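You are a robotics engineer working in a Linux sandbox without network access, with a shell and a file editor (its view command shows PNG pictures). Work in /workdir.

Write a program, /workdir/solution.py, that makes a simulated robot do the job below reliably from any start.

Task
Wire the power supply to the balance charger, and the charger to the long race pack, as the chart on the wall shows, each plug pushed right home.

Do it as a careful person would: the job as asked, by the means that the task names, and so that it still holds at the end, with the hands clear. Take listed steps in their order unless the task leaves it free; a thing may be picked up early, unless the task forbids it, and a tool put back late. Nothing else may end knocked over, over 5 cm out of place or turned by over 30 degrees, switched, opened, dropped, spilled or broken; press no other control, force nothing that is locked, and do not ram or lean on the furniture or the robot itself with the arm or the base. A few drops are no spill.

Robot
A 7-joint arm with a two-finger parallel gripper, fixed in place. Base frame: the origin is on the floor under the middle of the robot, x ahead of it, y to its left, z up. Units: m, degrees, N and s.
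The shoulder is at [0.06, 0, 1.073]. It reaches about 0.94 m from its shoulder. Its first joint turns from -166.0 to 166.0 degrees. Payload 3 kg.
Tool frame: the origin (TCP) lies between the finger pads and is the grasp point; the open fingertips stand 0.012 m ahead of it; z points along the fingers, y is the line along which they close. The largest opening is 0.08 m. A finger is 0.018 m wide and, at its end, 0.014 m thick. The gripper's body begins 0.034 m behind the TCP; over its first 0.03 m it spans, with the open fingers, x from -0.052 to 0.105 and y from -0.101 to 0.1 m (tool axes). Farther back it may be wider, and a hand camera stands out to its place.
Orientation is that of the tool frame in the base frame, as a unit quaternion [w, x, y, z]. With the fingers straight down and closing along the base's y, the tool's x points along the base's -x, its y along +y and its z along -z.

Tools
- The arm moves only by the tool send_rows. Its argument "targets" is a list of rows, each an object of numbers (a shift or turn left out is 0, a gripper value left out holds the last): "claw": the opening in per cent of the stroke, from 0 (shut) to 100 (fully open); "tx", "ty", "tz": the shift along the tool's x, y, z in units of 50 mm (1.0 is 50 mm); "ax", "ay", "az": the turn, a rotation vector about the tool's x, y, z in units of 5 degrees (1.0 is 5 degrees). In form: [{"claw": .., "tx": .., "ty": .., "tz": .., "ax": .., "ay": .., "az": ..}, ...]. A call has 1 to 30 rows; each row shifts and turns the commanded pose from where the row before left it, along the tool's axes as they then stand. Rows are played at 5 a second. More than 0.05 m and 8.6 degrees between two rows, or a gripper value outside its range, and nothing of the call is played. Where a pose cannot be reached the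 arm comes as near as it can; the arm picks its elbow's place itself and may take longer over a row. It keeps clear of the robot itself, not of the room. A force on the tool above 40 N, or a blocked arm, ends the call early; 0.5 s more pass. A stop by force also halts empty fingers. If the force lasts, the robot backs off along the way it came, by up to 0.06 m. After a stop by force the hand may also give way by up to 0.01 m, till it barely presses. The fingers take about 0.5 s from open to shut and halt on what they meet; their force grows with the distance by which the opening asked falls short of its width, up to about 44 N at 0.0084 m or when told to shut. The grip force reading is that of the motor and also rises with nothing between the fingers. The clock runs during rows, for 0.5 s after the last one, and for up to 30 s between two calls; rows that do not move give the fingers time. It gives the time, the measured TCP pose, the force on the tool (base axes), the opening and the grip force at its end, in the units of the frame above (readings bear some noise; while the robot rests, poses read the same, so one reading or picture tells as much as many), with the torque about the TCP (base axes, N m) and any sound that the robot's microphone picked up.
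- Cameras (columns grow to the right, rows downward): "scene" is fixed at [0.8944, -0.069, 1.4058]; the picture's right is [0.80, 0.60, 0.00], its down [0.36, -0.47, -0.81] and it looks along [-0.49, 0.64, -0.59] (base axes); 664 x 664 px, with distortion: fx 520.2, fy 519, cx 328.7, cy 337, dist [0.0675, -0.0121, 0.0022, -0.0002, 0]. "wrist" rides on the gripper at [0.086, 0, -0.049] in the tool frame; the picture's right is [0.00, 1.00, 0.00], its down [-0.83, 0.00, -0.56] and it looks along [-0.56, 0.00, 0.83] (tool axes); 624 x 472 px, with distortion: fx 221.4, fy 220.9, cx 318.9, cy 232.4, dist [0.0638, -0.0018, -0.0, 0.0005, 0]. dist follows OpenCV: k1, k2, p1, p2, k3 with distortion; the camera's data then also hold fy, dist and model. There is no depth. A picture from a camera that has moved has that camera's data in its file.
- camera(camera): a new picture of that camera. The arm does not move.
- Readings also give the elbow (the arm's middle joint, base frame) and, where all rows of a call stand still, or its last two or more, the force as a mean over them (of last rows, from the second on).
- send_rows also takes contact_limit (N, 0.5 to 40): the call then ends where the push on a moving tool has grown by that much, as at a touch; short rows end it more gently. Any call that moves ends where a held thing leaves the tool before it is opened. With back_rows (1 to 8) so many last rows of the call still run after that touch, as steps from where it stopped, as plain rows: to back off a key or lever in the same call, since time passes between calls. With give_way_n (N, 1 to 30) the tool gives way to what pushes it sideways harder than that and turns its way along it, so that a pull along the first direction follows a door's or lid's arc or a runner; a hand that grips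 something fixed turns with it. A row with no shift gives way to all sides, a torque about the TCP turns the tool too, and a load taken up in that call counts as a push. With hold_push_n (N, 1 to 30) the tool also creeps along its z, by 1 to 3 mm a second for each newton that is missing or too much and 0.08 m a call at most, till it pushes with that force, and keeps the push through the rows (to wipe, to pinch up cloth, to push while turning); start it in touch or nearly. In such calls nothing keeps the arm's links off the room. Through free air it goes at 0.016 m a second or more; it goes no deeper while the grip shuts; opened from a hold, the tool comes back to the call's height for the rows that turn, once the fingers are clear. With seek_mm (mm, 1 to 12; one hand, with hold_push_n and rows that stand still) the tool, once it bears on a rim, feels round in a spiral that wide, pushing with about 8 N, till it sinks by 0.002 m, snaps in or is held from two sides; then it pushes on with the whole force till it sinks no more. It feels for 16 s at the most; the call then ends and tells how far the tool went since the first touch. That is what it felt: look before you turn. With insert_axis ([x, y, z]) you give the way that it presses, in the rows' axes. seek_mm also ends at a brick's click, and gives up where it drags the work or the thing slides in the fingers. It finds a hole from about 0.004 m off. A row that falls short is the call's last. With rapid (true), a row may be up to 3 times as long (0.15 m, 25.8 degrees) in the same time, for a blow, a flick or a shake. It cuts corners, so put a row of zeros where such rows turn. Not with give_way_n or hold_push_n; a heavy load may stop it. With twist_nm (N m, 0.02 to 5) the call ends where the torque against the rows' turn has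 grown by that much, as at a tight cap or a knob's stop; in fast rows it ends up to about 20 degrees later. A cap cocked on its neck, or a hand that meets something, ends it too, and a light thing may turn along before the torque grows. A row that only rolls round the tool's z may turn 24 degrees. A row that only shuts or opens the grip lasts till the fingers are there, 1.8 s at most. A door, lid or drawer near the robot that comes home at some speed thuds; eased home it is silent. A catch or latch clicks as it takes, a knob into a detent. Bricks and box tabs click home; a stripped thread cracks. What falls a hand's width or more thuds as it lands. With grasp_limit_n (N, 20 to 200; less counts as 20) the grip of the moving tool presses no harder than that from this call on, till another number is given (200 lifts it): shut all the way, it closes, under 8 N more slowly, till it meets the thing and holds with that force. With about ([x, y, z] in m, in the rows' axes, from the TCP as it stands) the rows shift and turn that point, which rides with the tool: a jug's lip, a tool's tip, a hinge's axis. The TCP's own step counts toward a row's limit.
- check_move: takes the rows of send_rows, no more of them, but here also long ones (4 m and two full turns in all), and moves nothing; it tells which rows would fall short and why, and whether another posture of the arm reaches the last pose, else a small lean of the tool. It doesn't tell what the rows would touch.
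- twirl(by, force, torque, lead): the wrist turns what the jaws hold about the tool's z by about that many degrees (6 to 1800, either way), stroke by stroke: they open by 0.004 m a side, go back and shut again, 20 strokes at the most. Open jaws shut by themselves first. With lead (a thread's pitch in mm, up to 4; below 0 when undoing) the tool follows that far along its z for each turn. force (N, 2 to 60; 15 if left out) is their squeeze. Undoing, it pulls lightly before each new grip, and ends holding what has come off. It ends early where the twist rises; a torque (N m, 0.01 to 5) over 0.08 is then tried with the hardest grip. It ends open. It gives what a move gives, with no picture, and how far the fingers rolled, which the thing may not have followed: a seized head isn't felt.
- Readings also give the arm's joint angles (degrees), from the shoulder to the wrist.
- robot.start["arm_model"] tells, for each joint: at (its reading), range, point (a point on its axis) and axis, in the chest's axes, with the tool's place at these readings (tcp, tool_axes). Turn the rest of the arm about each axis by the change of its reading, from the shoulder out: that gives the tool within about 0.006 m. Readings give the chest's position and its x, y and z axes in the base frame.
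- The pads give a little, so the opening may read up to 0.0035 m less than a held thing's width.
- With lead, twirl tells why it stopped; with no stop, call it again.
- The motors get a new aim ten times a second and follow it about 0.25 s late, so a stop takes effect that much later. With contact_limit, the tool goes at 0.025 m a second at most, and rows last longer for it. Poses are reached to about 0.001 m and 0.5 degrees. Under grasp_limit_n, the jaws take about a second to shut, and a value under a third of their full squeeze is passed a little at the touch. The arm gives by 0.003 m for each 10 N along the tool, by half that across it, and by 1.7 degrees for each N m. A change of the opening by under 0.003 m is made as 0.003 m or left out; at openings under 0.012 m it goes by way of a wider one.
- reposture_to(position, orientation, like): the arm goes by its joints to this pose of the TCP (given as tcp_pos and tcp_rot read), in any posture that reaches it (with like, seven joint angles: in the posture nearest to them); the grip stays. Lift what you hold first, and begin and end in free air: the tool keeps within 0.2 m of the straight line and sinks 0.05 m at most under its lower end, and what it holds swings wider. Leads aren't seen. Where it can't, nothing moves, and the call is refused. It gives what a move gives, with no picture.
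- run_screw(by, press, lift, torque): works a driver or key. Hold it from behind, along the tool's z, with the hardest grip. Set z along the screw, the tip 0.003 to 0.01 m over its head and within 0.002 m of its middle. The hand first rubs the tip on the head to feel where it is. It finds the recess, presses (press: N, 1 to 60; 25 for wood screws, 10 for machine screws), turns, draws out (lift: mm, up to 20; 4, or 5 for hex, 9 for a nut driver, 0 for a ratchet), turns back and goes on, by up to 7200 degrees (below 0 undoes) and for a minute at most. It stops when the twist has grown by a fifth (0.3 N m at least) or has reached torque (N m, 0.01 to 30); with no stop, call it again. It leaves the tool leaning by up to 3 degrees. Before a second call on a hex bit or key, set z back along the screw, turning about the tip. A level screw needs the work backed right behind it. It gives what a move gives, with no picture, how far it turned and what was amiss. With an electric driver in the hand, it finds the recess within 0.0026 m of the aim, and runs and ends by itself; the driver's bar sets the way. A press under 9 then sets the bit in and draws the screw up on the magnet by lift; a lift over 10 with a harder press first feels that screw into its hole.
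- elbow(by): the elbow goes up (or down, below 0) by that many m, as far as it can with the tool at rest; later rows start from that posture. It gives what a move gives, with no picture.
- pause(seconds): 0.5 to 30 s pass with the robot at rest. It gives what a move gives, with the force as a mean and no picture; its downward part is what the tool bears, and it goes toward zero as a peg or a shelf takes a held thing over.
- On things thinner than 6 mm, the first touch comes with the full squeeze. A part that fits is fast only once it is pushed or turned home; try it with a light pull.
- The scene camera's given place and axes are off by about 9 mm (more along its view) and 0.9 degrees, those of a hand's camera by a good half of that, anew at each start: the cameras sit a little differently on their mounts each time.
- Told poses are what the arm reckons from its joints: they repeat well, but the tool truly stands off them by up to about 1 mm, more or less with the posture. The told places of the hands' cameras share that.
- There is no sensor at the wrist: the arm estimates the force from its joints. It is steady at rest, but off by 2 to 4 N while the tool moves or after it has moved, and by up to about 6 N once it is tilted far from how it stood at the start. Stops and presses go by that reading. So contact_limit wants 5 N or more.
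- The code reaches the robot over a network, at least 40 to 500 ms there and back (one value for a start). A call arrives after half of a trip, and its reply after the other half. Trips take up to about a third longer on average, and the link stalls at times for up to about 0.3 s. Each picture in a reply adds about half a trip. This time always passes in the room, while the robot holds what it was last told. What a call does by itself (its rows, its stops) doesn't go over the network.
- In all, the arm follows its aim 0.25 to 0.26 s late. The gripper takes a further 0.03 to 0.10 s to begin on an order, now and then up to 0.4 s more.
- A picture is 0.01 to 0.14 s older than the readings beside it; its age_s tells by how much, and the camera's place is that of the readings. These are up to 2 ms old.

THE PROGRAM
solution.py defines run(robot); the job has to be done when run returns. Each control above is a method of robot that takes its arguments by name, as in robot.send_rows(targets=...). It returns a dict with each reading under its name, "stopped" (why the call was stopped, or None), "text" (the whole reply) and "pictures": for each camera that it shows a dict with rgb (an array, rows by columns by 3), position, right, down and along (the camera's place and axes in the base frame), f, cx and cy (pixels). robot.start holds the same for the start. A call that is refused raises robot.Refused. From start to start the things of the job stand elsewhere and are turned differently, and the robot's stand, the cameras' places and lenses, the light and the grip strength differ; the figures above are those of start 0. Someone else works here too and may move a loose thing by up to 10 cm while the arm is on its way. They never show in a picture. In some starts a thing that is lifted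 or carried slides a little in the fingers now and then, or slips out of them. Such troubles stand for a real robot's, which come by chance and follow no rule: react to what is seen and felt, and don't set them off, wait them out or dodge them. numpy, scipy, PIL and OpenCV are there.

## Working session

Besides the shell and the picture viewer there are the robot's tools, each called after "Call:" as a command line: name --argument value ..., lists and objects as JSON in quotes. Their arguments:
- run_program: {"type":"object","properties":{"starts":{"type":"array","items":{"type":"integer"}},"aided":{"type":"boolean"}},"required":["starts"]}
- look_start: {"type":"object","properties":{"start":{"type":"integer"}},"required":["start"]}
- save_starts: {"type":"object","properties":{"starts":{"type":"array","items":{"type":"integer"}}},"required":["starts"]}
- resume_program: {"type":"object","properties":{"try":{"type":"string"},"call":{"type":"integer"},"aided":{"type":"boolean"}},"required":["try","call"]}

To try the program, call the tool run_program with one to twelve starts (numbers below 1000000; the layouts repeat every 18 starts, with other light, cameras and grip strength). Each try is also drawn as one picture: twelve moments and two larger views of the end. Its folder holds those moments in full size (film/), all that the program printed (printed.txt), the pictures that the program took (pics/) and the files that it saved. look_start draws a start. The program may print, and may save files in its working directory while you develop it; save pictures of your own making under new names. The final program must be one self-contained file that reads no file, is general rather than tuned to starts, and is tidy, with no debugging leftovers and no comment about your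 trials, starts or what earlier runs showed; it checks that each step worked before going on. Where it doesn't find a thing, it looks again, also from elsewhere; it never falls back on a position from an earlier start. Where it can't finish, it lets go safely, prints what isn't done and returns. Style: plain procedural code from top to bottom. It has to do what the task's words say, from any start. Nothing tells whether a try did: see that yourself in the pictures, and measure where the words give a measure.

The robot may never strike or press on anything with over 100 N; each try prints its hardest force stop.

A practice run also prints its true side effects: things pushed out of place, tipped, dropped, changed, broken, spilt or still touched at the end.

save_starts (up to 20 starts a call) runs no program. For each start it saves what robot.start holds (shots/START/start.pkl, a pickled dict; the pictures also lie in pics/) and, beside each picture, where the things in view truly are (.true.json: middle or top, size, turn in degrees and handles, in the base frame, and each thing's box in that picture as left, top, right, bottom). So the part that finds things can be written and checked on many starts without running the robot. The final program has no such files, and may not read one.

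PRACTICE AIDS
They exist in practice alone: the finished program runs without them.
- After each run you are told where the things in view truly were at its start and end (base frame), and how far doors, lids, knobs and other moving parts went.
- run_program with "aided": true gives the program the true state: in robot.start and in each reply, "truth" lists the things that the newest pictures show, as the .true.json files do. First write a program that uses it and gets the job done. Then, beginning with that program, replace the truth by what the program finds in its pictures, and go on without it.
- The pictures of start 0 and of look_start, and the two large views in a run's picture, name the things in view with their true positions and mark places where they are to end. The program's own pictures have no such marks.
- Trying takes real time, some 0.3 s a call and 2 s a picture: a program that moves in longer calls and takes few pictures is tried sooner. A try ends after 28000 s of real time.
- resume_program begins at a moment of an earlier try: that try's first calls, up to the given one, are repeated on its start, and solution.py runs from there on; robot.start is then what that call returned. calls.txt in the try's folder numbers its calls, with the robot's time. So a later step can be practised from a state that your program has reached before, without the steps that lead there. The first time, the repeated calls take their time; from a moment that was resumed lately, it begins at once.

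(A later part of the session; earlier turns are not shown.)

```bash
cd /workdir && cat src/d_plan.py
```

```text
# ---------------------------------------------------------------- planning

def lead_line(lead, index):
    """The lead as points from the nose of this plug to the nose of the other."""
    first, last = (plug_points(end.pose, -np.arange(0, 35, 7), [0]) for end in lead.ends)
    line = np.vstack([first, lead.cable, last[::-1]])
    return line[::-1] if index else line


def soft_obstacles(leads, own, index, skip):
    """Spheres (x, y, z, radius) along all leads, but for the points of the own line that skip names."""
    spheres = []
    for lead in leads:
        line = lead_line(lead, index)
        radius = np.full(len(line), 0.002)
        radius[:5] = radius[-5:] = 0.006
        line = np.column_stack([line, radius])
        line = np.stack([line[:-1], (line[:-1] + line[1:]) / 2], 1)
        spheres.append((np.delete(line, skip, 0) if lead is own else line).reshape(-1, 4))
        spheres += [np.column_stack([plug_points(end.pose, [5, 1000 * PIN_LENGTH[lead.colour]], [0]), [0.002] * 2])
                    for n, end in enumerate(lead.ends) if not end.socket and (lead is not own or n != index)]
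    return np.vstack(spheres)


def rectangle_gap(along, across, back, front, half_width):
    """Distance from a rectangle in the plan; negative inside it."""
    along, across = np.maximum(back - along, along - front), abs(across) - half_width
    return np.hypot(np.maximum(along, 0), np.maximum(across, 0)) + np.minimum(np.maximum(along, across), 0)


def soft_room(spheres, places, yaws, openings, ahead=0.0):
    """Room between leads and what comes down on them: the fingers, the camera and a strip ahead."""
    dx, dy, dz = np.moveaxis(spheres[:, :3] - places[:, None], -1, 0)
    cos, sin = np.cos(yaws)[:, None], np.sin(yaws)[:, None]
    along, across = dx * cos + dy * sin, dy * cos - dx * sin
    raised = ramp(dz, -0.005, 0.02)
    gaps = rectangle_gap(along, across, -0.008 - 0.007 * raised, 0.011, openings[:, None] / 2 + 0.014)
    gaps = np.minimum(gaps, rectangle_gap(along, across, 0, ahead, 0.002))
    gaps = np.minimum(gaps, np.maximum(rectangle_gap(along, across, -0.115, -0.03, 0.022), 0.034 - dz))
    return np.maximum(gaps - spheres[:, 3], -0.013 - dz - spheres[:, 3]).min(1)


def rigid_room(job, places, yaws):
    """Room between the hand and the housings, the seated plugs and what stands beside the bench."""
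    boxes = [(front, 0.2, right, left, height) for front, right, left, height in device_boxes(job)]
    boxes.append((-0.4, 0.2, -1.0, BENCH_RIGHT_END, 0.11))
    for socket in job.seated:
        x, y, z = seated_pose(job, socket)[:3]
        boxes.append((x - 0.032, x, y - 0.007, y + 0.007, z + PLUG_AXIS))
    hand = np.array([(x, y, -0.034) for x in np.linspace(-0.034, 0.034, 5) for y in np.linspace(-0.104, 0.104, 13)]
                    + [(x, y, -0.03) for x in (0.06, 0.085, 0.106) for y in (-0.02, 0, 0.02)]
                    + [(x, side * y, z) for x in (-0.01, 0.01) for side in (-1, 1)
                       for y, z in ((0.01, 0.012), (0.025, 0.012), (0.036, -0.022))]) @ hand_axes(0).T
    cos, sin = np.cos(yaws)[:, None], np.sin(yaws)[:, None]
    x, y = places[:, :1] + hand[:, 0] * cos - hand[:, 1] * sin, places[:, 1:2] + hand[:, 0] * sin + hand[:, 1] * cos
    z = places[:, 2:] + hand[:, 2]
    return np.min([np.maximum(rectangle_gap(x, y - (right + left) / 2, near, far, (left - right) / 2), z - top).min(1)
                   for near, far, right, left, top in boxes], axis=0)


def wrist_reaches(job, places, yaws):
    """Whether the last joint can give these yaws, turning the short way from the sockets' direction."""
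    away = places + job.frame[0] @ job.frame[1]
    turn = wrap(yaws) - np.arctan2(away[:, 1], away[:, 0])
    return (turn > np.radians(-105)) & (abs(wrap(yaws)) < np.radians(150))


def grip_options(job, spheres, colour, poses, depths=(0.018,), skews=(0, -15, 15, -30, 30)):
    """Grips on plugs that would do for pushing them in, as arrays by plug and option.

    The fingers may come down askew: they turn the plug as they shut. room is below 0 where a grip won't do.
    """
    depth, skew = (grid.ravel() for grid in np.meshgrid(depths, np.radians(skews)))
    places = (poses[:, None, :3] - depth[:, None] * pointing(poses[:, 3:4], poses[:, 4:5])).reshape(-1, 3)
    places[:, 2] = GRIP_HEIGHT + np.where(places[:, 2] > PLUG_AXIS + 0.003, places[:, 2] - PLUG_AXIS, 0)
    yaws = (poses[:, 3:4] + skew).ravel()
    openings = np.tile(0.006 + 0.012 / np.cos(skew) + 0.018 * abs(np.tan(skew)), len(poses))
    room = np.minimum(soft_room(spheres, places, yaws, openings, 0.018 + PIN_LENGTH[colour]) - 0.0015,
                      rigid_room(job, places, yaws) - 0.003)
    room = np.where(wrist_reaches(job, places, yaws), room, -0.05).reshape(len(poses), -1)
    merit = np.minimum(room, 0.008) - 0.006 * abs(skew) - 0.3 * abs(depth - 0.018)
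    return SimpleNamespace(places=places, yaws=yaws, openings=openings, depths=depth, room=room, merit=merit)


def plan_grip(job, leads, lead, index):
    """The best grip on this plug, or None if it lies too close to other things or is badly tilted."""
    pose = lead.ends[index].pose
    options = grip_options(job, soft_obstacles(leads, lead, index, slice(0, 9)), lead.colour, pose[None],
                           (0.016, 0.018, 0.021, 0.024), range(-30, 31, 5))
    best = np.where(options.room[0] > 0, options.merit[0], -1).argmax()
    if options.room[0, best] <= 0 or abs(pose[4]) > np.radians(12):
        return None
    return SimpleNamespace(place=options.places[best], yaw=wrap(options.yaws[best]), opening=options.openings[best],
                           depth=options.depths[best], room=options.room[0, best])


def trail(chain, shifts):
    """Where a chain of points ends up on the bench when its first is dragged by each of the shifts."""
    lengths = np.linalg.norm(np.diff(chain[:, :2], axis=0), axis=1)
    points = np.repeat(chain[None, :, :2], len(shifts), 0)
    for _ in range(16):
        points[:, 0] += shifts / 16
        for k, length in enumerate(lengths):
            link = points[:, k + 1] - points[:, k]
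            points[:, k + 1] = points[:, k] + link * np.minimum(1, length / (np.hypot(*link.T)[:, None] + 1e-9))
    return points


def plan_pinch(job, leads, lead, index, at):
    """The best way to pinch the lead at this point of its line."""
    line = lead_line(lead, index)
    tangent = line[at - 1] - line[at + 1]
    skew = np.radians(np.tile([0, -15, 15, -30, 30], 2))
    yaws = wrap(np.arctan2(tangent[1], tangent[0]) + skew + np.repeat([0, np.pi], 5))
    places = np.tile(np.append(line[at, :2], max(GRIP_HEIGHT - 0.0015, line[at, 2] + 0.005)), (len(yaws), 1))
    openings = (0.018 if at < 7 else 0.012) + 0.018 * abs(np.tan(skew))
    spheres = soft_obstacles(leads, lead, index, slice(0 if at < 7 else at - 4, at + 4))
    room = np.minimum(soft_room(spheres, places, yaws, openings) - 0.0015, rigid_room(job, places, yaws) - 0.003)
    room = np.where(wrist_reaches(job, places, yaws), room, -0.05)
    best = (np.minimum(room, 0.008) - 0.006 * abs(skew) - 0.001 * abs(yaws)).argmax()
    return SimpleNamespace(place=places[best], yaw=yaws[best], opening=openings[best], room=room[best])


def plan_drag(job, leads, lead, index):
    """Where to pinch a lead and where to drag it, so that this plug comes to lie free; or None."""
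    line = lead_line(lead, index)
    others = soft_obstacles(leads, lead, index, slice(None))
    anchored = soft_obstacles([other for other in leads if other is lead or any(end.socket for end in other.ends)],
                              lead, index, slice(None))
    barriers = np.vstack([others, anchored * (1, 1, 0, 1) + (0, 0, 0.03, 0)])
    best, most = None, -np.inf
    for at in range(2, 32):
        pinch = plan_pinch(job, leads, lead, index, at)
        if pinch.room <= 0 or pinch.place[0] < WORK_AREA[0, 0] - 0.01 or at in (4, 5, 6):
            continue
        back = line[at + 1] - line[at - 1]
        swing, reach = (grid.ravel() for grid in np.meshgrid(np.radians(np.arange(-100, 101, 20)),
                                                             np.arange(0.03, 0.16, 0.02)))
        shifts = reach[:, None] * pointing(np.arctan2(back[1], back[0]) + swing, 0 * swing)
        goals = pinch.place + shifts
        near = trail(np.vstack([line[at:4:-1], line[4 if at > 4 else at], line[0]]), shifts[:, :2])
        far = trail(line[at::2], shifts[:, :2])
        nose = near[:, -1] - near[:, -2]
        poses = np.column_stack([near[:, -1], PLUG_AXIS + 0 * reach, np.arctan2(nose[:, 1], nose[:, 0]), 0 * reach])
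        rest = soft_obstacles([lead], lead, index, slice(0, at + 14))
        merit = grip_options(job, np.vstack([others, rest]), lead.colour, poses).merit.max(1)
        steps = (pinch.place + np.linspace(0.2, 1, 5)[:, None, None] * shifts).reshape(-1, 3)
        yaws = np.full(len(steps), pinch.yaw)
        soft = soft_room(barriers, steps + 0.008 * UP, yaws, 0 * yaws + 0.008).reshape(5, -1).min(0)
        rigid = rigid_room(job, steps, yaws).reshape(5, -1).min(0)
        pulled = np.linalg.norm(far[:, -1] - line[at::2][-1, :2], axis=1)
        fine = (rigid > 0.003) & (goals[:, :2] > WORK_AREA[0]).all(1) & (goals[:, :2] < WORK_AREA[1]).all(1) \
            & (pulled < (0.001 if lead.ends[1 - index].socket else 0.08))
        merit += 0.5 * min(pinch.room, 0.005) + 0.7 * np.minimum(soft, 0) - 0.02 * reach - 0.0002 * at \
            - 0.002 * abs(swing) - 0.002 * abs(poses[:, 3]) - 0.05 * pulled + job.random.normal(0, 0.0005, len(reach))
        choice = np.where(fine, merit, -1).argmax()
        if fine[choice] and merit[choice] > most:
            best, most = SimpleNamespace(**vars(pinch), goal=goals[choice], merit=merit[choice]), merit[choice]
    return best


def open_moves(job, leads, link):
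    """(lead, plug, socket) for each plug that could go in next on this link; none if it is made."""
    colour = socket_colour(link[0])
    for lead in leads:
        sockets = [end.socket for end in lead.ends]
        if set(sockets) == set(link):
            return []
        for index in (0, 1):
            if sockets[1 - index] in link:
                if sockets[index]:
                    raise GiveUp(f"a {colour} lead joins the wrong sockets")
                return [(lead, index, link[sockets[1 - index] == link[0]])]
    free = [lead for lead in leads if lead.colour == colour and not any(end.socket for end in lead.ends)]
    if not free:
        raise GiveUp(f"no {colour} lead is left")
    lead = max(free, key=lambda lead: lead.cable[:, 1].mean())
    steps = np.diff(lead_line(lead, 0), axis=0)
    left = int(wrap(np.diff(np.arctan2(steps[:, 1], steps[:, 0]))[np.r_[0:3, 6:len(steps) - 7]]).sum() < 0)
    return [(lead, left, link[0]), (lead, 1 - left, link[1])]


def hindrance(job, leads, link, lead, index, socket):
    """How much the loop of this link, begun with this plug, would lie in the way of the loose plugs."""
    left, right = (seated_pose(job, each)[:2] for each in link)
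    angle = np.linspace(0, np.pi, 40)
    depth = 0.16 - 0.4 * (left[1] - right[1] - 0.15)
    loop = np.column_stack([-0.04 - (depth - 0.04) * np.sin(angle), right[1] + (left[1] - right[1]) * (1 + np.cos(angle)) / 2])
    grips = [plug_points(end.pose, [-18], [0])[0, :2] for other in leads for end in other.ends
             if other is not lead and not end.socket]
    partner = lead.ends[1 - index].pose
    offside = (partner[1] - seated_pose(job, socket)[1]) * (1 if socket == link[1] else -1)
    return sum(ramp(np.linalg.norm(loop - grip, axis=1).min(), 0.04, 0.025) for grip in grips) \
        + 1.5 * ramp(offside, 0.09, 0.03) + ramp(partner[0], -0.12, -0.04) * ramp(offside, 0.1, 0.25)


def next_moves(job, leads):
    """The moves that are due, the best first: a begun lead is finished before another is begun."""
    for stage in STAGES:
        moves = [(link, *move) for link in stage for move in open_moves(job, leads, link)]
        begun = [move for move in moves if move[1].ends[1 - move[2]].socket]
        if moves:
            return [move[1:] for move in begun or sorted(moves, key=lambda move: hindrance(job, leads, *move))]
    return []
```

```bash
cd /workdir && cat src/e_act.py src/x_dev.py
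```

```text
# ---------------------------------------------------------------- handling

def lies_as_mapped(job, leads, own, index):
    """Whether the leads under the hand, and above all this plug, still lie where the map has them."""
    view = hand_view(job)
    scores = colour_scores(view, 101)
    visible = np.float32(1 - view.hidden)
    for lead in leads:
        score = scores[..., COLOURS.index(lead.colour)]
        line = lead_line(lead, 0)
        checks = [(line[(line[:, 0] < -0.045) & (line[:, 0] > -BENCH_DEPTH)], 13)]
        if lead is own:
            checks.append((plug_points(lead.ends[index].pose, np.linspace(-22, -3, 6), [-4, 4]), 3))
        for points, slack in checks:
            pixels = project(view, points)[None]
            seen = (sample(visible, pixels)[0] > 0.99) & (np.linalg.norm(points - view.position, axis=1) < 0.22)
            hits = sample(ndimage.maximum_filter(score, slack), pixels)[0][seen]
            if len(hits) >= 8 and np.mean(hits > 0.25) < 0.4:
                return False
    return True


def rise(job):
    """Lift the empty hand clear; if a cable holds it, go down again, open wider and shake the cable off."""
    place, axes = job.aim
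    for sidestep in (0, 0.012, -0.012, 0):
        if move(job, np.append(job.aim[0][:2], CLEAR_HEIGHT), contact_limit=7) or job.aim[0][2] > CLEAR_HEIGHT - 0.005:
            return
        move(job, place + 0.015 * UP + sidestep * axes[:, 1], contact_limit=10, opening=0.03)
    raise GiveUp("a cable holds the hand")


def take(job, leads, lead, index, grip):
    """Come down on a lead and shut the fingers on it. False if it isn't there or something is in the way."""
    axes = hand_axes(grip.yaw)
    above = np.append(grip.place[:2], CLEAR_HEIGHT)
    if not move(job, above, axes, opening=grip.opening) or not lies_as_mapped(job, leads, lead, index):
        return False
    move(job, grip.place + 0.02 * UP, contact_limit=8) and move(job, grip.place, step=0.0025, contact_limit=6)
    if tool_pose(job)[0][2] > grip.place[2] + 0.0022:
        rise(job)
        return False
    set_opening(job, 0)
    return True


def let_go(job, opening):
    set_opening(job, opening)
    rise(job)


def holds_plug(job):
    return 0.0085 < job.reading["grip_width"] < 0.0128


def lay_down(job, grip):
    """Put what the fingers hold back where it was taken."""
    if job.reading["grip_width"] > 0.0005:
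        axes = hand_axes(grip.yaw)
        travel(job, [(np.append(job.aim[0][:2], CARRY_HEIGHT), job.aim[1]),
                     (np.append(grip.place[:2], CARRY_HEIGHT), axes), (grip.place + 0.003 * UP, axes)], contact_limit=10)
    let_go(job, 0.018)


def push_home(job):
    """Feel for the hole and push until the plug snaps in."""
    job.heard = ""
    send(job, [dict(tx=0.0)] * 3, hold_push_n=28, seek_mm=5, insert_axis=[float(v) for v in job.aim[1][0]])
    job.aim = tool_pose(job)
    return "snap" in job.heard


def plug_in(job, leads, lead, index, socket, grip):
    """Take a plug, carry it over the other leads and push it into its socket."""
    if not take(job, leads, lead, index, grip):
        return False
    if not holds_plug(job):
        let_go(job, grip.opening)
        return False
    over_axis = tool_pose(job)[0][2] - (grip.place[2] - GRIP_HEIGHT + PLUG_AXIS)
    ready = seated_pose(job, socket)[:3] + (-grip.depth - PIN_LENGTH[lead.colour] - 0.006, 0, over_axis)
    axes = hand_axes(0)
    x, y = grip.place[:2]
    way = [((x, y, CARRY_HEIGHT), job.aim[1]), ((min(x, -0.06), y, CARRY_HEIGHT), job.aim[1]),
           ((-0.06, ready[1], CARRY_HEIGHT), axes), (ready - (0.006, 0, 0), axes), (ready, axes)]
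    if travel(job, [(np.array(place), axes) for place, axes in way], contact_limit=10) and holds_plug(job):
        move(job, 2 * ready - tool_pose(job)[0])
        if push_home(job):
            job.seated.add(socket)
            let_go(job, 0.018)
            return True
        move(job, ready - (0.015, 0, 0), axes, step=0.004, contact_limit=15)
    lay_down(job, grip)
    return False


def drag_free(job, leads, lead, index, drag):
    """Pinch a lead and draw it over the bench."""
    if not take(job, leads, lead, index, drag):
        return False
    axes = job.aim[1]
    done = job.reading["grip_width"] > 0.0004 and travel(
        job, [(drag.place + 0.008 * UP, axes), (drag.goal + 0.008 * UP, axes), (drag.goal + 0.003 * UP, axes)],
        contact_limit=8)
    let_go(job, max(0.012, job.reading["grip_width"] + 0.007))
    return done


def advance(job, leads, moves):
    """Make the first move whose plug can be gripped, or else drag a plug into the open."""
    for lead, index, socket in moves:
        grip = plan_grip(job, leads, lead, index)
        if grip:
            return plug_in(job, leads, lead, index, socket, grip)
    drags = [(plan_drag(job, leads, lead, index), lead, index) for lead, index, _ in moves]
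    drags = [entry for entry in drags if entry[0]]
    if not drags:
        raise GiveUp("a plug lies where the hand cannot get at it")
    drag, lead, index = max(drags, key=lambda entry: entry[0].merit)
    return drag_free(job, leads, lead, index, drag)


def run(robot):
    job = SimpleNamespace(robot=robot, reading=robot.start, heard="", frame=(np.zeros(3), np.eye(3)),
                          mount=np.zeros(6), faces={}, seated=set(), random=np.random.default_rng(0))
    job.aim = tool_pose(job)
    try:
        survey(job)
        for _ in range(30):
            leads = map_leads(job)
            moves = next_moves(job, leads)
            if not moves:
                print("All five leads are plugged in as the chart shows.")
                return
            advance(job, leads, moves)
        raise GiveUp("too many attempts failed")
    except (GiveUp, robot.Refused) as problem:
        print(f"Not finished: {problem}.")


# ---- development logging
import pickle, time, traceback
_LOG = []
_F = []
def _p(*a):
    if not _F: _F.append(open('dev.txt', 'w'))
    print(*a, file=_F[0], flush=True)
def _mm(v): return ','.join('%.0f' % x for x in np.array(v) * [1000, 1000, 1000, 57.3, 57.3][:len(v)])
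def _st(job):
    r = job.reading
    return 't%d p%s w%.1f %s %s' % (r['time_s'], _mm(tool_pose(job)[0]), 1000 * r['grip_width'], (r['stopped'] or '')[:70], job.heard)
def _wrap(name, after):
    f = globals()[name]
    def g(*a, **k):
        r = f(*a, **k)
        after(r, *a, **k)
        return r
    globals()[name] = g
_STEP = [0, 'survey']
def take_picture(job, camera='wrist'):
    rep = job.robot.camera(camera=camera); view = as_view(rep['pictures'][camera])
    o, A = job.frame; view.position, view.axes = (view.position - o) @ A, A.T @ view.axes
    T = []
    for t in rep.get('truth') or []:
        if 'plug' in t['name']:
            T.append((t['name'].split()[0], (np.array(t['centre']) - o) @ A, wrap(np.radians(t['yaw'] + 90) - np.arctan2(A[1, 0], A[0, 0])), t['tilt']))
    v = remounted(view, job.mount)
    _LOG.append(dict(tag='%d%s' % tuple(_STEP), view=SimpleNamespace(**{**vars(v), 'rgb': cv2.imencode('.png', v.rgb)[1]}), truth=T, tool=tool_pose(job), w=job.reading['grip_width'], seated=set(job.seated)))
    job.truth = T
    return view
_map = map_leads
_JOB = []
def map_leads(job):
    _JOB[:] = [job]; _STEP[:] = _STEP[0] + 1, 'map'; t0 = time.time(); s0 = set(job.seated)
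    leads = _map(job); _STEP[1] = 'act'
    _LOG[-1]['leads'] = leads
    _p('MAP', _STEP[0], 't%d' % job.reading['time_s'], 'real%.0f' % (time.time() - t0), ' '.join('%s%.0f/%d' % (l.colour[0], l.cost, len(l.cable)) for l in leads), 'minscore %.2f' % min(e.score for l in leads for e in l.ends), 'seated', len(job.seated), 'LOST %s' % (s0 - job.seated) if s0 - job.seated else '')
    return leads
_wrap('survey', lambda r, job: _p('survey', job.frame[0].round(4), round(np.degrees(np.arctan2(job.frame[1][1, 0], job.frame[1][0, 0])), 2), _mm(job.mount[:3]), [_mm(f) for f in job.faces.values()]))
_wrap('find_leads', lambda r, job, v, c: len(r) * 2 < PLUG_COUNT[c] and _p('  MISSING', c, len(r)))
_wrap('plan_grip', lambda r, job, leads, lead, i: _p('  grip', lead.colour, _mm(lead.ends[i].pose), 'none' if r is None else 'skew%.0f d%.0f room%.1f' % (np.degrees(wrap(r.yaw - lead.ends[i].pose[3])), r.depth * 1000, r.room * 1000)))
_wrap('drag_free', lambda r, job, leads, lead, i, d: _p('  DRAG', r, lead.colour, _mm(lead.ends[i].pose), 'at', _mm(np.r_[d.place, d.yaw]), 'to', _mm(d.goal), 'room%.1f merit%.1f' % (d.room * 1000, d.merit * 1000)))
_wrap('lies_as_mapped', lambda r, *a: r or _p('  MOVED'))
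_wrap('take', lambda r, job, leads, lead, i, g: _p('  take', r, 'dz%.1f' % (1000 * (tool_pose(job)[0][2] - g.place[2])), _st(job)))
_wrap('send', lambda r, job, rows, **k: (not r and 'seek_mm' not in k or 'pop' in job.reading['text'] or 'thud' in job.reading['text']) and _p('    stop', _st(job)))
_push = push_home
def push_home(job):
    _STEP[1] = 'pre'; take_picture(job); _STEP[1] = 'act'; p = tool_pose(job)[0]; w = job.reading['grip_width']
    r = _push(job); q = tool_pose(job)[0]
    e = ''
    if job.truth:
        t = min(job.truth, key=lambda t: np.linalg.norm(t[1] - p)); n = t[1] + pointing(t[2], np.radians(90 - t[3])) * 0.0225
        e = 'tip %s tilt%d' % (((n - [0, p[1], 0.042]) * 1000).round(1), t[3])
    _p('  push', r, 'w%.1f' % (w * 1000), 'went', ((q - p) * 1000).round(1), 'x%.0f' % (q[0] * 1000), e, '' if r else _st(job)); job.heard = ''
    return r
_wrap('plug_in', lambda r, job, leads, lead, i, s, g: _p('  PLUG', r, s))
_run = run
def run(robot):
    try:
        _run(robot)
    except Exception:
        _p(traceback.format_exc()); raise
    finally:
        if _JOB:
            job = _JOB[0]; _p('END seated', len(job.seated))
            pickle.dump((job.faces, job.mount, job.frame, _LOG), open('log.pkl', 'wb'))
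```

```bash
cd /workdir && cat my/ih.py && echo ------- && cat my/t_ih3.py && echo ------- && cat my/e3.py && echo ------- && cat my/exp2.py && echo ---- && cat my/exp.py && echo ---- && cat my/show.py && echo ---- && cat my/lay.py && echo ---- && cat my/t_plan.py; cat my/lg.py
```

```text
def plug_edges(colour, roll):
    """Edges of a plug as seen from behind and above: pairs of points (ahead of the nose, left, up)."""
    def ring(ahead, radius, degrees):
        angles = np.radians(degrees)
        return np.column_stack([ahead + 0 * angles, radius * np.cos(angles), radius * np.sin(angles)])

    def sides(points, lowest):
        return [edge for edge in zip(points[:-1], points[1:]) if edge[0][2] + edge[1][2] > 2 * lowest]

    corners, half = np.arange(-60, 241, 60) + roll, np.arange(0, 181, 45)
    nose, rear = ring(NOSE, RH, corners), ring(REAR, RH, corners)
    edges = NW * sides(nose, 2.5) + sides(rear, LOW) + sides(ring(-30, R1, half), 0) + sides(ring(BOOT, R2, half), 0)
    edges += [((-30, side * R1, 0), (BOOT, side * R2, 0)) for side in (-1, 1)]
    if CH: edges += sides(ring(-30, CH, corners), 2.5)
    if LONG: edges += [(a, b) for a, b in zip(nose, rear) if a[2] > 4]
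    if colour != "white":
        edges += sides(ring(PIN, 2, np.arange(0, 181, 60)), 0)
    return np.array(edges, float) / 1000


def plug_in_hand(views, tool, colour, depth):
    slopes = []
    for view in views:
        image = cv2.GaussianBlur(np.log(view.rgb + np.float32(10)), (0, 0), BLUR)
        slopes.append([cv2.Sobel(image, -1, *order) / 8 for order in ((1, 0), (0, 1))])
    view=views[0]
    left, under, pitch = (grid.reshape(-1, 1, 1) for grid in np.meshgrid(
        np.arange(-1.5, 1.6, 0.5) / 1000, np.arange(2, 16, 0.5) / 1000, np.radians(np.arange(-12, 26, 1.5))))
    best = -np.inf, 0, 0
    for roll in (0, 15, 30, -15):
        ahead, across, up = np.moveaxis(plug_edges(colour, roll), -1, 0)
        ahead = ahead + depth
        pixels = project(view, tool + np.stack([ahead * np.cos(pitch) - up * np.sin(pitch), across + left,
                                                ahead * np.sin(pitch) + up * np.cos(pitch) - under], -1))
        run = pixels[:, :, 1] - pixels[:, :, 0]
        unit = run / np.linalg.norm(run, axis=-1, keepdims=True)
        S=[]
        for sl in slopes:
            gx, gy = (np.array([sample(slope, pixels[:, :, 0] + share * run) for share in (0.2, 0.5, 0.8)]) for slope in sl)
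            normal = np.linalg.norm((gx * unit[..., 1:] - gy * unit[..., :1]).mean(0), axis=-1)
            tang = np.linalg.norm(gx * unit[..., :1] + gy * unit[..., 1:], axis=-1).mean(0)
            S.append(normal / (normal + TW * tang + K))
        S=np.array(S)
        score = (S.mean(0)*(1-MW)+MW*S.min(0)).mean(1) - PR*(abs(under[:,0,0]-0.0085)/0.005+abs(pitch[:,0,0])/0.2)
        n = score.argmax()
        best = max(best, (score[n], pitch[n, 0, 0], under[n, 0, 0]))
    return best
-------
exec(open('my/t_ih.py').read().split("if __name__")[0]+open('my/ih.py').read())
D=data(); D=[(a,b) for a,b in zip(D,D[1:]) if a['k']==0 and b['k']==1 and abs(a['t'][4]-b['t'][4])<=1 and a['t'][4]<25]
np.set_printoptions(precision=1,suppress=True,linewidth=200)
for cfg in sys.argv[1:]:
    NOSE,REAR,LOW,R1,R2,BOOT,PIN,BLUR,K,RH,NW,CH,LONG,TW,MW,PR=-2,-28.5,-3,4.2,2.6,-40.5,12,0.6,0.015,6.0,1,0,1,1.5,0.5,0.01
    exec(cfg); O=[]; t0=time.time()
    for e,f in D:
        p=e['tool'][0]; sc,pi,un=plug_in_hand([e['view'],f['view']],p,e['colour'],e['dep'])
        P=e['pose']; tu=p[2]-(P[2]-(P[0]-p[0])*np.tan(P[4])); L=e['dep']+PIN_LENGTH[e['colour']]
        O.append((COLOURS.index(e['colour']),e['k'],e['s'],sc,np.degrees(pi-P[4]),1000*(un-tu),1000*(-un+L*np.sin(pi)+tu-L*np.sin(P[4])),np.degrees(P[4]),1000*(P[0]-p[0]-e['dep'])))
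    O=np.array(O); print(cfg,'t%.1f'%((time.time()-t0)/len(O)))
    for c in range(3):
        m=O[O[:,0]==c]
        print('  ',c,len(m),'sc%.2f'%m[:,3].min(),'pitch',np.percentile(m[:,4],[0,10,50,90,100]),'tip',np.percentile(m[:,6],[0,10,50,90,100]),'bad',(abs(m[:,4])>3.5).sum(),flush=True)
    np.save('my/o.npy',O)
-------
import pickle
def run(robot):
    job=mkjob(robot); rg=np.random.default_rng(int(job.frame[0][0]*1e4)); D=[]
    job.seated=set()
    for i in range(27):
        colour=COLOURS[i%3]
        move(job,(-0.25,-0.1+0.15*rg.uniform(-1,1),0.25),hand_axes(0))
        T=plugs(job); c=[t for t in plugs(job,colour) if -0.27<t[0]<-0.05 and t[2]<0.008 and abs(t[3])<1.5 and sorted(np.linalg.norm(t[:2]-q[:2]) for q in T)[1]>0.035]
        if not c: continue
        t=c[rg.integers(len(c))]
        tilt=rg.choice([8,8,8,2,14,-2,4]); h=rg.uniform(0.0135,0.0155)+(0.0008 if tilt>10 else 0); lat=rg.choice([0,0.001,-0.001,0.002,-0.002]); dep=0.018+rg.uniform(-0.002,0.002)
        g=t[:3]+((0.0105 if colour=='white' else 0.0075)-dep)*heading(t[3])+lat*heading(t[3]+np.pi/2); g[2]=h; R=hand_axes(t[3],np.radians(tilt))
        move(job,np.append(g[:2],0.1),R,opening=0.02); move(job,g+0.02*UP); ok=move(job,g,step=0.0025,contact_limit=6); z0=tool_pose(job)[0][2]; stopped=bool(job.reading['stopped'])
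        set_opening(job,0); o=[inhand(job)]; z1=tool_pose(job)[0][2]
        if holds_plug(job):
            move(job,np.append(g[:2],0.074))
            S=[s for st in STAGES for l in st for s in l if socket_colour(s)==colour]; s=min(S,key=lambda s:abs(seated_pose(job,s)[1]-g[1]))
            ready=seated_pose(job,s)[:3]+(-0.018-PIN_LENGTH[colour]-0.008,0,0.009); R0=hand_axes(0)
            for k,p in enumerate([np.array([-0.06,ready[1],0.074]),ready]):
                move(job,p,R0); v=hand_view(job); q,Q=tool_pose(job); v.rgb=cv2.imencode('.png',v.rgb)[1]; v.hidden=None
                D.append(dict(view=v,tool=(q,Q),t=near(job,q,colour),colour=colour,w=job.reading['grip_width'],k=k,dep=dep)); o.append(inhand(job))
            travel(job,[(np.array([-0.06,ready[1],0.074]),R0),(np.append(g[:2],0.074),R),(g+0.012*UP,R)]); move(job,g+0.002*UP,step=0.003,contact_limit=8)
        P(colour[0],'tilt',tilt,'lat%.0f h%.1f z%.1f%s z%.1f |'%(lat*1000,h*1000,z0*1000,'!' if stopped else ' ',z1*1000),' |'.join(o))
        set_opening(job,0.02); move(job,np.append(g[:2],0.1),contact_limit=10)
    pickle.dump(D,open('d.pkl','wb'))
-------
# solution.py = library + body; job set up from the logged survey of whichever start it is
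import sys,pickle,json,numpy as np
S={}
for s in (0,4,7,11,13,15):
    faces,mount,frame,L=pickle.load(open(f'runs/007_start{s}/log.pkl','rb'))
    S[tuple(json.load(open(f'shots/{s}/pics/000_scene.json'))['position'])]=(faces,mount,frame)
src=''.join(open(f'src/{n}.py').read() for n in ('a_base','b_survey','c_map','d_plan','e_act'))
src+=f'''
from numpy import array
S={S!r}
_F=[]
def P(*a):
    if not _F: _F.append(open('dev.txt','w'))
    print(*a,file=_F[0],flush=True)
def mkjob(robot):
    c=np.array(robot.start['pictures']['scene']['position'])
    faces,mount,frame=S[min(S,key=lambda k:np.linalg.norm(c-k))]
    job = SimpleNamespace(robot=robot, reading=robot.start, heard="", frame=frame, mount=mount, faces=faces, seated=set(), random=np.random.default_rng(0))
    job.aim = tool_pose(job)
    return job
def plugs(job,colour=None):
    o,A=job.frame
    return [np.r_[(np.array(t['centre'])-o)@A, wrap(np.radians(t['yaw']+90)-np.arctan2(A[1,0],A[0,0])), t['tilt']-90] for t in job.reading.get('truth') or [] if 'plug' in t['name'] and (colour is None or colour in t['name'])]
def near(job,p,colour=None):
    return min(plugs(job,colour),key=lambda t:np.linalg.norm(t[:3]-p))
def inhand(job):
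    p,R=tool_pose(job); t=near(job,p); d=t[:3]-p
    return '%4.0f %3.0f %3d %4.1f'%(1000*d@heading(t[3]),1000*d[2],t[4],1000*job.reading['grip_width'])
'''
open('solution.py','w').write(src+open(sys.argv[1]).read())
----
# usage: python3 my/exp.py RUN body.py  -> solution.py that resumes with the survey of RUN
import sys,pickle,subprocess,numpy as np
faces,mount,frame,L=pickle.load(open(f'runs/{sys.argv[1]}/log.pkl','rb'))
src=''.join(open(f'src/{n}.py').read() for n in ('a_base','b_survey','c_map','d_plan','e_act'))
src+=f'''
from numpy import array
def mkjob(robot):
    job = SimpleNamespace(robot=robot, reading=robot.start, heard="", frame={frame!r}, mount={mount!r}, faces={faces!r}, seated=set(), random=np.random.default_rng(0))
    job.aim = tool_pose(job)
    return job
def st(job, tag=''):
    r=job.reading; p,R=tool_pose(job); o,A=job.frame; e=''
    T=[t for t in r.get('truth') or [] if 'plug' in t['name']]
    if T:
        t=min(T,key=lambda t:np.linalg.norm((np.array(t['centre'])-o)@A-p)); e='plug %s t%d'%((((np.array(t['centre'])-o)@A)*1000).round(0),t['tilt'])
    print(tag,'t%.0f'%r['time_s'],(p*1000).round(1),'tilt%.1f'%np.degrees(np.arcsin(R[0,2])),'w%.1f'%(r['grip_width']*1000),'F',(np.array(r['force'])@A).round(0),'M',(np.array(r['moment'])@A).round(2),e,(r.get('stopped') or '')[17:70],job.heard); job.heard=''
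'''
open('solution.py','w').write(src+open(sys.argv[2]).read())
----
exec(open('my/t_plan.py').read().split("if __name__=='__main__':\n  ims=[]\n  for d,tg in (('0','6')")[0])
def show(specs,out='my/z.png',cols=2,scale=1.3):
    ims=[];labs=[]
    for d,tags in specs:
        L=getlog(d)[3]
        for tag,job,V,T in maps(d):
            if tag[:-3] not in tags: continue
            e=[e for e in L if e['tag']==tag and 'leads' in e]
            leads=e[-1]['leads'] if e else []
            vol=build_map(job,V[-9:])
            ims.append(draw(vol,[l.cable for l in leads],[e.pose for l in leads for e in l.ends])); labs.append(d+' '+tag)
    sheet(ims,out,cols,scale,labs)
if __name__=='__main__':
    show([(a.split(':')[0],a.split(':')[1].split(',')) for a in sys.argv[1:]])
----
exec(open('my/lg.py').read()+open('src/c_map.py').read())
def layout(s):
    st=pickle.load(open(f'shots/{s}/start.pkl','rb')); f=spot_charger(as_view(st['pictures']['scene'])) or spot_charger(as_view(st['pictures']['wrist']))
    T=json.load(open(f'shots/{s}/pics/000_scene.true.json')); T=T if isinstance(T,list) else T['things']
    yaw=np.radians(45*round(np.degrees(f[1])/45)) if abs(np.degrees(f[1])-45*round(np.degrees(f[1])/45))<4 else f[1]
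    A=Rotation.from_rotvec(yaw*UP).as_matrix(); o=f[0]*[1,1,0]+[0,0,0.75]
    P=[(t['name'].split()[0],(np.array(t['centre'])-o)@A,wrap(np.radians(t['yaw']+90)-yaw)) for t in T if 'plug' in t['name']]
    return o,A,[(c,np.r_[p+heading(y)*(0.0105 if c=='white' else 0.0075),y,0]) for c,p,y in P]
def ushape(a,b):
    d=heading((a[3]+b[3])/2); ra,rb=a[:3]-0.036*d,b[:3]-0.036*d; r=np.linalg.norm(ra-rb)/2; leg=(0.325-np.pi*r)/2; c=(ra+rb)/2-leg*d; u=(ra-rb)/2/r; pts=[]
    for s in np.linspace(0,0.325,47):
        pts.append(ra-s*d if s<leg else rb-(0.325-s)*d if s>0.325-leg else c+r*(u*np.cos((s-leg)/r)-d*np.sin((s-leg)/r)))
    pts=np.array(pts); pts[:,2]=0.002; pts[[0,-1],2]=0.005; return pts
if __name__=='__main__':
  ims=[]
  px=lambda p:(int((0.36-p[1])*560),int((0.02-p[0])*560))
  C=dict(red=(255,60,60),black=(60,140,255),white=(255,255,255))
  for s in range(18):
    o,A,P=layout(s); im=np.zeros((225,530,3),np.uint8)+25
    cv2.line(im,px((0,1)),px((0,-1)),(90,90,90)); cv2.line(im,px((-.29,1)),px((-.29,-1)),(90,90,90))
    for l,r,dp in ((.153,0,.155),(.113,-.038,.155),(-.106,-.297,.12),(-.144,-.387,.105),(-.182,-.342,.13)):
        a=np.linspace(0,np.pi,30); cv2.polylines(im,[np.array([px(p) for p in [(0,l)]+list(zip(-0.04-(dp-.04)*np.sin(a)**.8,r+(l-r)*(1+np.cos(a))/2))+[(0,r)] if np.isfinite(p[0])])],False,(0,110,0))
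    for i in range(0,len(P)-1,2):
        c,a=P[i]; b=P[i+1][1]
        if np.linalg.norm(a[:2]-b[:2])<0.12: cv2.polylines(im,[np.array([px(p) for p in ushape(a,b)])],False,C[c])
    for c,a in P: cv2.line(im,px(a),px(a[:3]-0.03*heading(a[3])),C[c],5)
    ims.append(im)
  sheet(ims,'my/z.png',3,1,list(range(18)))
----
exec(open('my/t_tr.py').read().split("if __name__=='__main__':\n  ims")[0]+open('src/d_plan.py').read())
ALL=[s for st in STAGES for l in st for s in l]
def dplan(im,g,goal=None,col=(0,255,0)):
    im=im[::-1,::-1].copy(); px=lambda p:tuple(int(round(v)) for v in ((p[:3]-MAP_CORNER)/MAP_CELL)[1::-1])
    a,b=heading(g.yaw),heading(g.yaw+np.pi/2); h=g.opening/2+.014
    cv2.polylines(im,[np.array([px(g.place+i*0.009*a+j*h*b) for i,j in((1,1),(1,-1),(-1,-1),(-1,1))])],True,col)
    if goal is not None: cv2.arrowedLine(im,px(g.place),px(goal),col)
    return im[::-1,::-1].copy()
if __name__=='__main__':
  ims=[]
  for d,tg in (('0','6'),('11','2'),('13','4'),('15','6'),('5','4'),('7','5')):
    for tag,job,V,T in maps('006_start'+d):
        if tag!=tg+'map': continue
        job.frame=getlog('006_start'+d)[2]; job.random=np.random.default_rng(0)
        job.seated={s for s in ALL if any(np.linalg.norm(seated_pose(job,s)[:3]-t[1][:3])<0.006 for t in T)}
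        t0=time.time(); vol=build_map(job,V); leads=[l for c in COLOURS for l in find_leads(job,vol,c)]; t1=time.time()
        im=draw(vol,[l.cable for l in leads],[e.pose for l in leads for e in l.ends]); out=[]
        for lead,i,s in next_moves(job,leads):
            g=plan_grip(job,leads,lead,i)
            if g: im=dplan(im,g); out.append('%s grip %.1f'%(s,g.room*1000))
            else:
                g=plan_drag(job,leads,lead,i); out.append('%s drag %s'%(s,g and round(g.merit*1000,1)))
                if g: im=dplan(im,g,g.goal,(255,255,255))
        print(d,tag,' '.join('%s%.0f/%d'%(l.colour[0],l.cost,len(l.cable)) for l in leads),out,'%.0f+%.0f'%(t1-t0,time.time()-t1)); ims.append(im)
  sheet(ims,'my/z.png',2,1.3)
import pickle,time,glob,json,sys
sys.path.insert(0,'my')
from sheet import sheet
exec(open('src/a_base.py').read()+open('src/b_survey.py').read())
def getlog(d):
    faces,mount,frame,L=pickle.load(open(f'runs/{d}/log.pkl','rb'))
    for e in L: e['view'].rgb=cv2.imdecode(e['view'].rgb,1)
    return faces,mount,frame,L
```

View /workdir/start0/pics/000_scene.png

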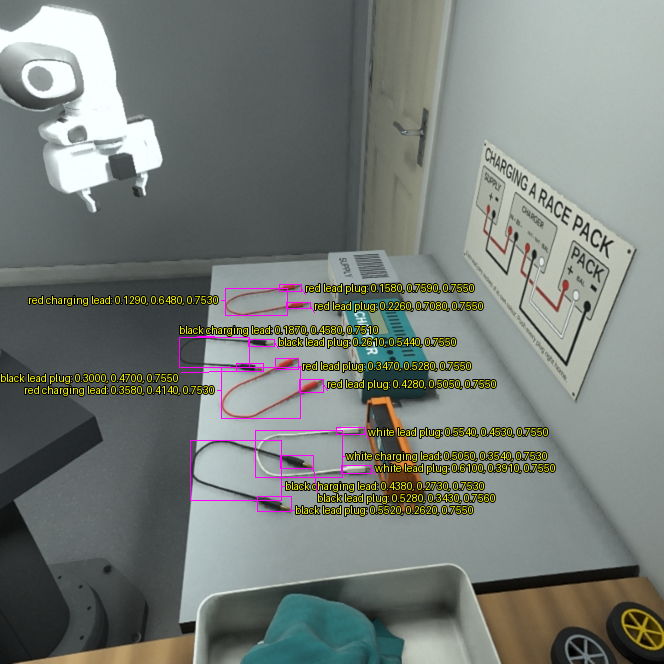

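```bash
cd /workdir && python3 my/lay.py && cat my/t_tr.py | head -40; cat my/t_map.py | head -40; cat my/t_ih.py | head -30; cat my/sheet.py
```

```text
exec(open('my/t_map.py').read().split("if __name__")[0])
def draw(vol,paths,plugs=()):
    o=sum(vol[c][:,:,2:4].max(2)[...,None]*np.array(k) for c,k in (('red',[255,0,0]),('black',[0,90,255]),('white',[255,255,255]),('pin',[0,255,0])))
    o=np.ascontiguousarray((o*0.7).clip(0,255).astype(np.uint8))
    px=lambda p:tuple(int(round(v)) for v in ((p[:3]-MAP_CORNER)/MAP_CELL)[1::-1])
    for P in paths:
        for p in P: cv2.circle(o,px(p),1 if p[2]<0.008 else 2,(255,int(np.clip(255-p[2]*5000,0,255)),int(np.clip(p[2]*5000,0,255))),-1)
    for p in plugs: cv2.line(o,px(p),px(plug_points(p,[-36],[0])[0]),(0,255,255),1)
    return o[::-1,::-1].copy()
if __name__=='__main__':
  ims=[]
  for d,tg in (('0','8'),('0','10'),('13','3'),('15','6'),('5','4'),('7','5')):
    for tag,job,V,T in maps('006_start'+d):
        if tag!=tg+'map': continue
        vol=build_map(job,V); paths=[]; t0=time.time(); out=[]
        for c in COLOURS:
            E=[t[1] for t in T if t[0]==c]
            for i,e in enumerate(E):
                W=trace_cable(vol[c],e,E[:i]+E[i+1:]); W.sort(key=lambda w:w[0])
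                if W[0][1] is None: out.append('none'); continue
                paths.append(W[0][1]); out.append('%s %.0f/%.0f n%d'%(c[0],W[0][0],min(W[1][0],99) if len(W)>1 else 0,len(W[0][1])))
        print(d,tag,' | '.join(out),'%.1f'%(time.time()-t0)); ims.append(draw(vol,paths,[t[1] for t in T]))
  sheet(ims,'my/z.png',2,1.3)
exec(open('my/lg.py').read()+open('src/c_map.py').read())
def maps(d):
    faces,mount,frame,L=getlog(d); job=SimpleNamespace(faces=faces)
    tags=[]
    for e in L:
        if e['tag'].endswith('map') and e['tag'] not in tags: tags.append(e['tag'])
    for tag in tags:
        E=[e for e in L if e['tag']==tag]; T=[]
        for e in E:
            e['view'].hidden=hand_mask(e['view'],e['tool'],e['w'])
            for t in e['truth']:
                if not any(t[0]==q[0] and np.linalg.norm(t[1]-q[1])<0.004 for q in T): T.append(t)
        T=[(t[0],np.r_[t[1]+heading(t[2])*(0.0105 if t[0]=='white' else 0.0075),t[2],np.radians(90-t[3])]) for t in T]
        yield tag,job,[e['view'] for e in E],T
if __name__=='__main__':
  for d in sys.argv[1:]:
    for tag,job,V,T in maps(d):
        t0=time.time(); vol=build_map(job,V); t1=time.time(); out=[]
        for c in COLOURS:
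            P=find_plugs(vol,c); tt=[t[1] for t in T if t[0]==c and t[1][2]<0.03]; used=set(); o=[]
            for t in tt:
                i=np.argmin([np.linalg.norm(p[:3]-t[:3]) for p,_ in P]); p,sc=P[i]; used.add(i); e=(p[:3]-t[:3])*1000
                o.append((sc,e@heading(t[3]),e@heading(t[3]+np.pi/2),e[2],np.degrees(wrap(p[3]-t[3])),np.degrees(p[4]-t[4])))
            o=np.array(o).reshape(-1,6)
            if len(o): out.append('%s %.2f/%.2f al%.1f..%.1f l%.1f z%.1f y%.0f p%.0f'%(c[0],o[:,0].min(),max([s for i,(p,s) in enumerate(P) if i not in used],default=0),o[:,1].min(),o[:,1].max(),*abs(o[:,2:]).max(0)))
        print(d[9:],tag[:-3],' | '.join(out),'t%.0f+%.0f'%(t1-t0,time.time()-t1),flush=True)
exec(open('my/lg.py').read()+open('src/c_map.py').read())
def data():
    D=[]
    for s in (0,4,7,13,15):
        for e in pickle.load(open(f'runs/017_start{s}/d.pkl','rb')):
            if e['w']<0.005: continue
            e['view'].rgb=cv2.imdecode(e['view'].rgb,1); e['s']=s; t=e['t']; pitch=np.radians(t[4])
            e['pose']=np.r_[t[:3]+pointing(t[3],pitch)*(0.0105 if e['colour']=='white' else 0.0075),t[3],pitch]
            D.append(e)
    return D
def outline(pin,roll,LH=24,LC=30,R=6.2,r1=4.6,r2=2.8):
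    """segments (n,2,3) in mm: along, left, up"""
    ring=lambda a,r,ang:np.stack([a+0*ang,r*np.cos(ang),r*np.sin(ang)],-1)
    ang=np.radians(np.arange(-60,241,60)+roll); segs=[]
    for a,lo in ((0,2.5),(-LH,-3)):
        p=ring(a,R,ang)
        segs+=[(p[i],p[i+1]) for i in range(len(p)-1) if (p[i,2]+p[i+1,2])/2>lo]
    arc=np.radians(np.arange(0,181,45))
    for a,r in ((-LH,r1),(-LC,r2)):
        p=ring(a,r,arc); segs+=[(p[i],p[i+1]) for i in range(len(p)-1)]
    segs+=[((-LH,s*r1,0),(-LC,s*r2,0)) for s in (-1,1)]
    segs+=[((0,s*2,0),(pin,s*2,0)) for s in (-1,1)]
    p=ring(pin,2,arc); segs+=[(p[i],p[i+1]) for i in range(len(p)-1)]
    return np.array(segs,float)/1000
def place(pose,pts):
    f=pointing(pose[3],pose[4]); l=heading(pose[3]+np.pi/2); return pose[:3]+pts@np.array([f,l,np.cross(f,l)])
def crop(e,segs=None,pose=None,Z=4):
    v=e['view']; p,R=e['tool']; c=project(v,p+R@[0,0,0.009]).astype(int); o=c-(24,45)
    im=v.rgb[o[1]:o[1]+105,o[0]:o[0]+48]; im=(255*(im/255.)**0.6).astype(np.uint8); im=cv2.resize(im,None,fx=Z,fy=Z,interpolation=cv2.INTER_CUBIC)
    if segs is not None:
import sys, numpy as np
from PIL import Image, ImageDraw
def sheet(ims,out,cols=3,scale=1,labels=None):
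    ims=[Image.fromarray(i) if isinstance(i,np.ndarray) else Image.open(i).convert('RGB') for i in ims]
    w=max(i.width for i in ims);h=max(i.height for i in ims)
    w=int(w*scale);h=int(h*scale)
    S=Image.new('RGB',(w*cols,h*((len(ims)+cols-1)//cols)))
    for k,i in enumerate(ims):
        i=i.resize((int(i.width*scale),int(i.height*scale)),Image.BICUBIC)
        if labels: ImageDraw.Draw(i).text((3,3),str(labels[k]),fill=(255,255,0))
        S.paste(i,(w*(k%cols),h*(k//cols)))
    S.save(out)
if __name__=='__main__':
    sheet(sys.argv[4:],sys.argv[1],int(sys.argv[2]),float(sys.argv[3]),[s.split('/')[-1] for s in sys.argv[4:]])
```

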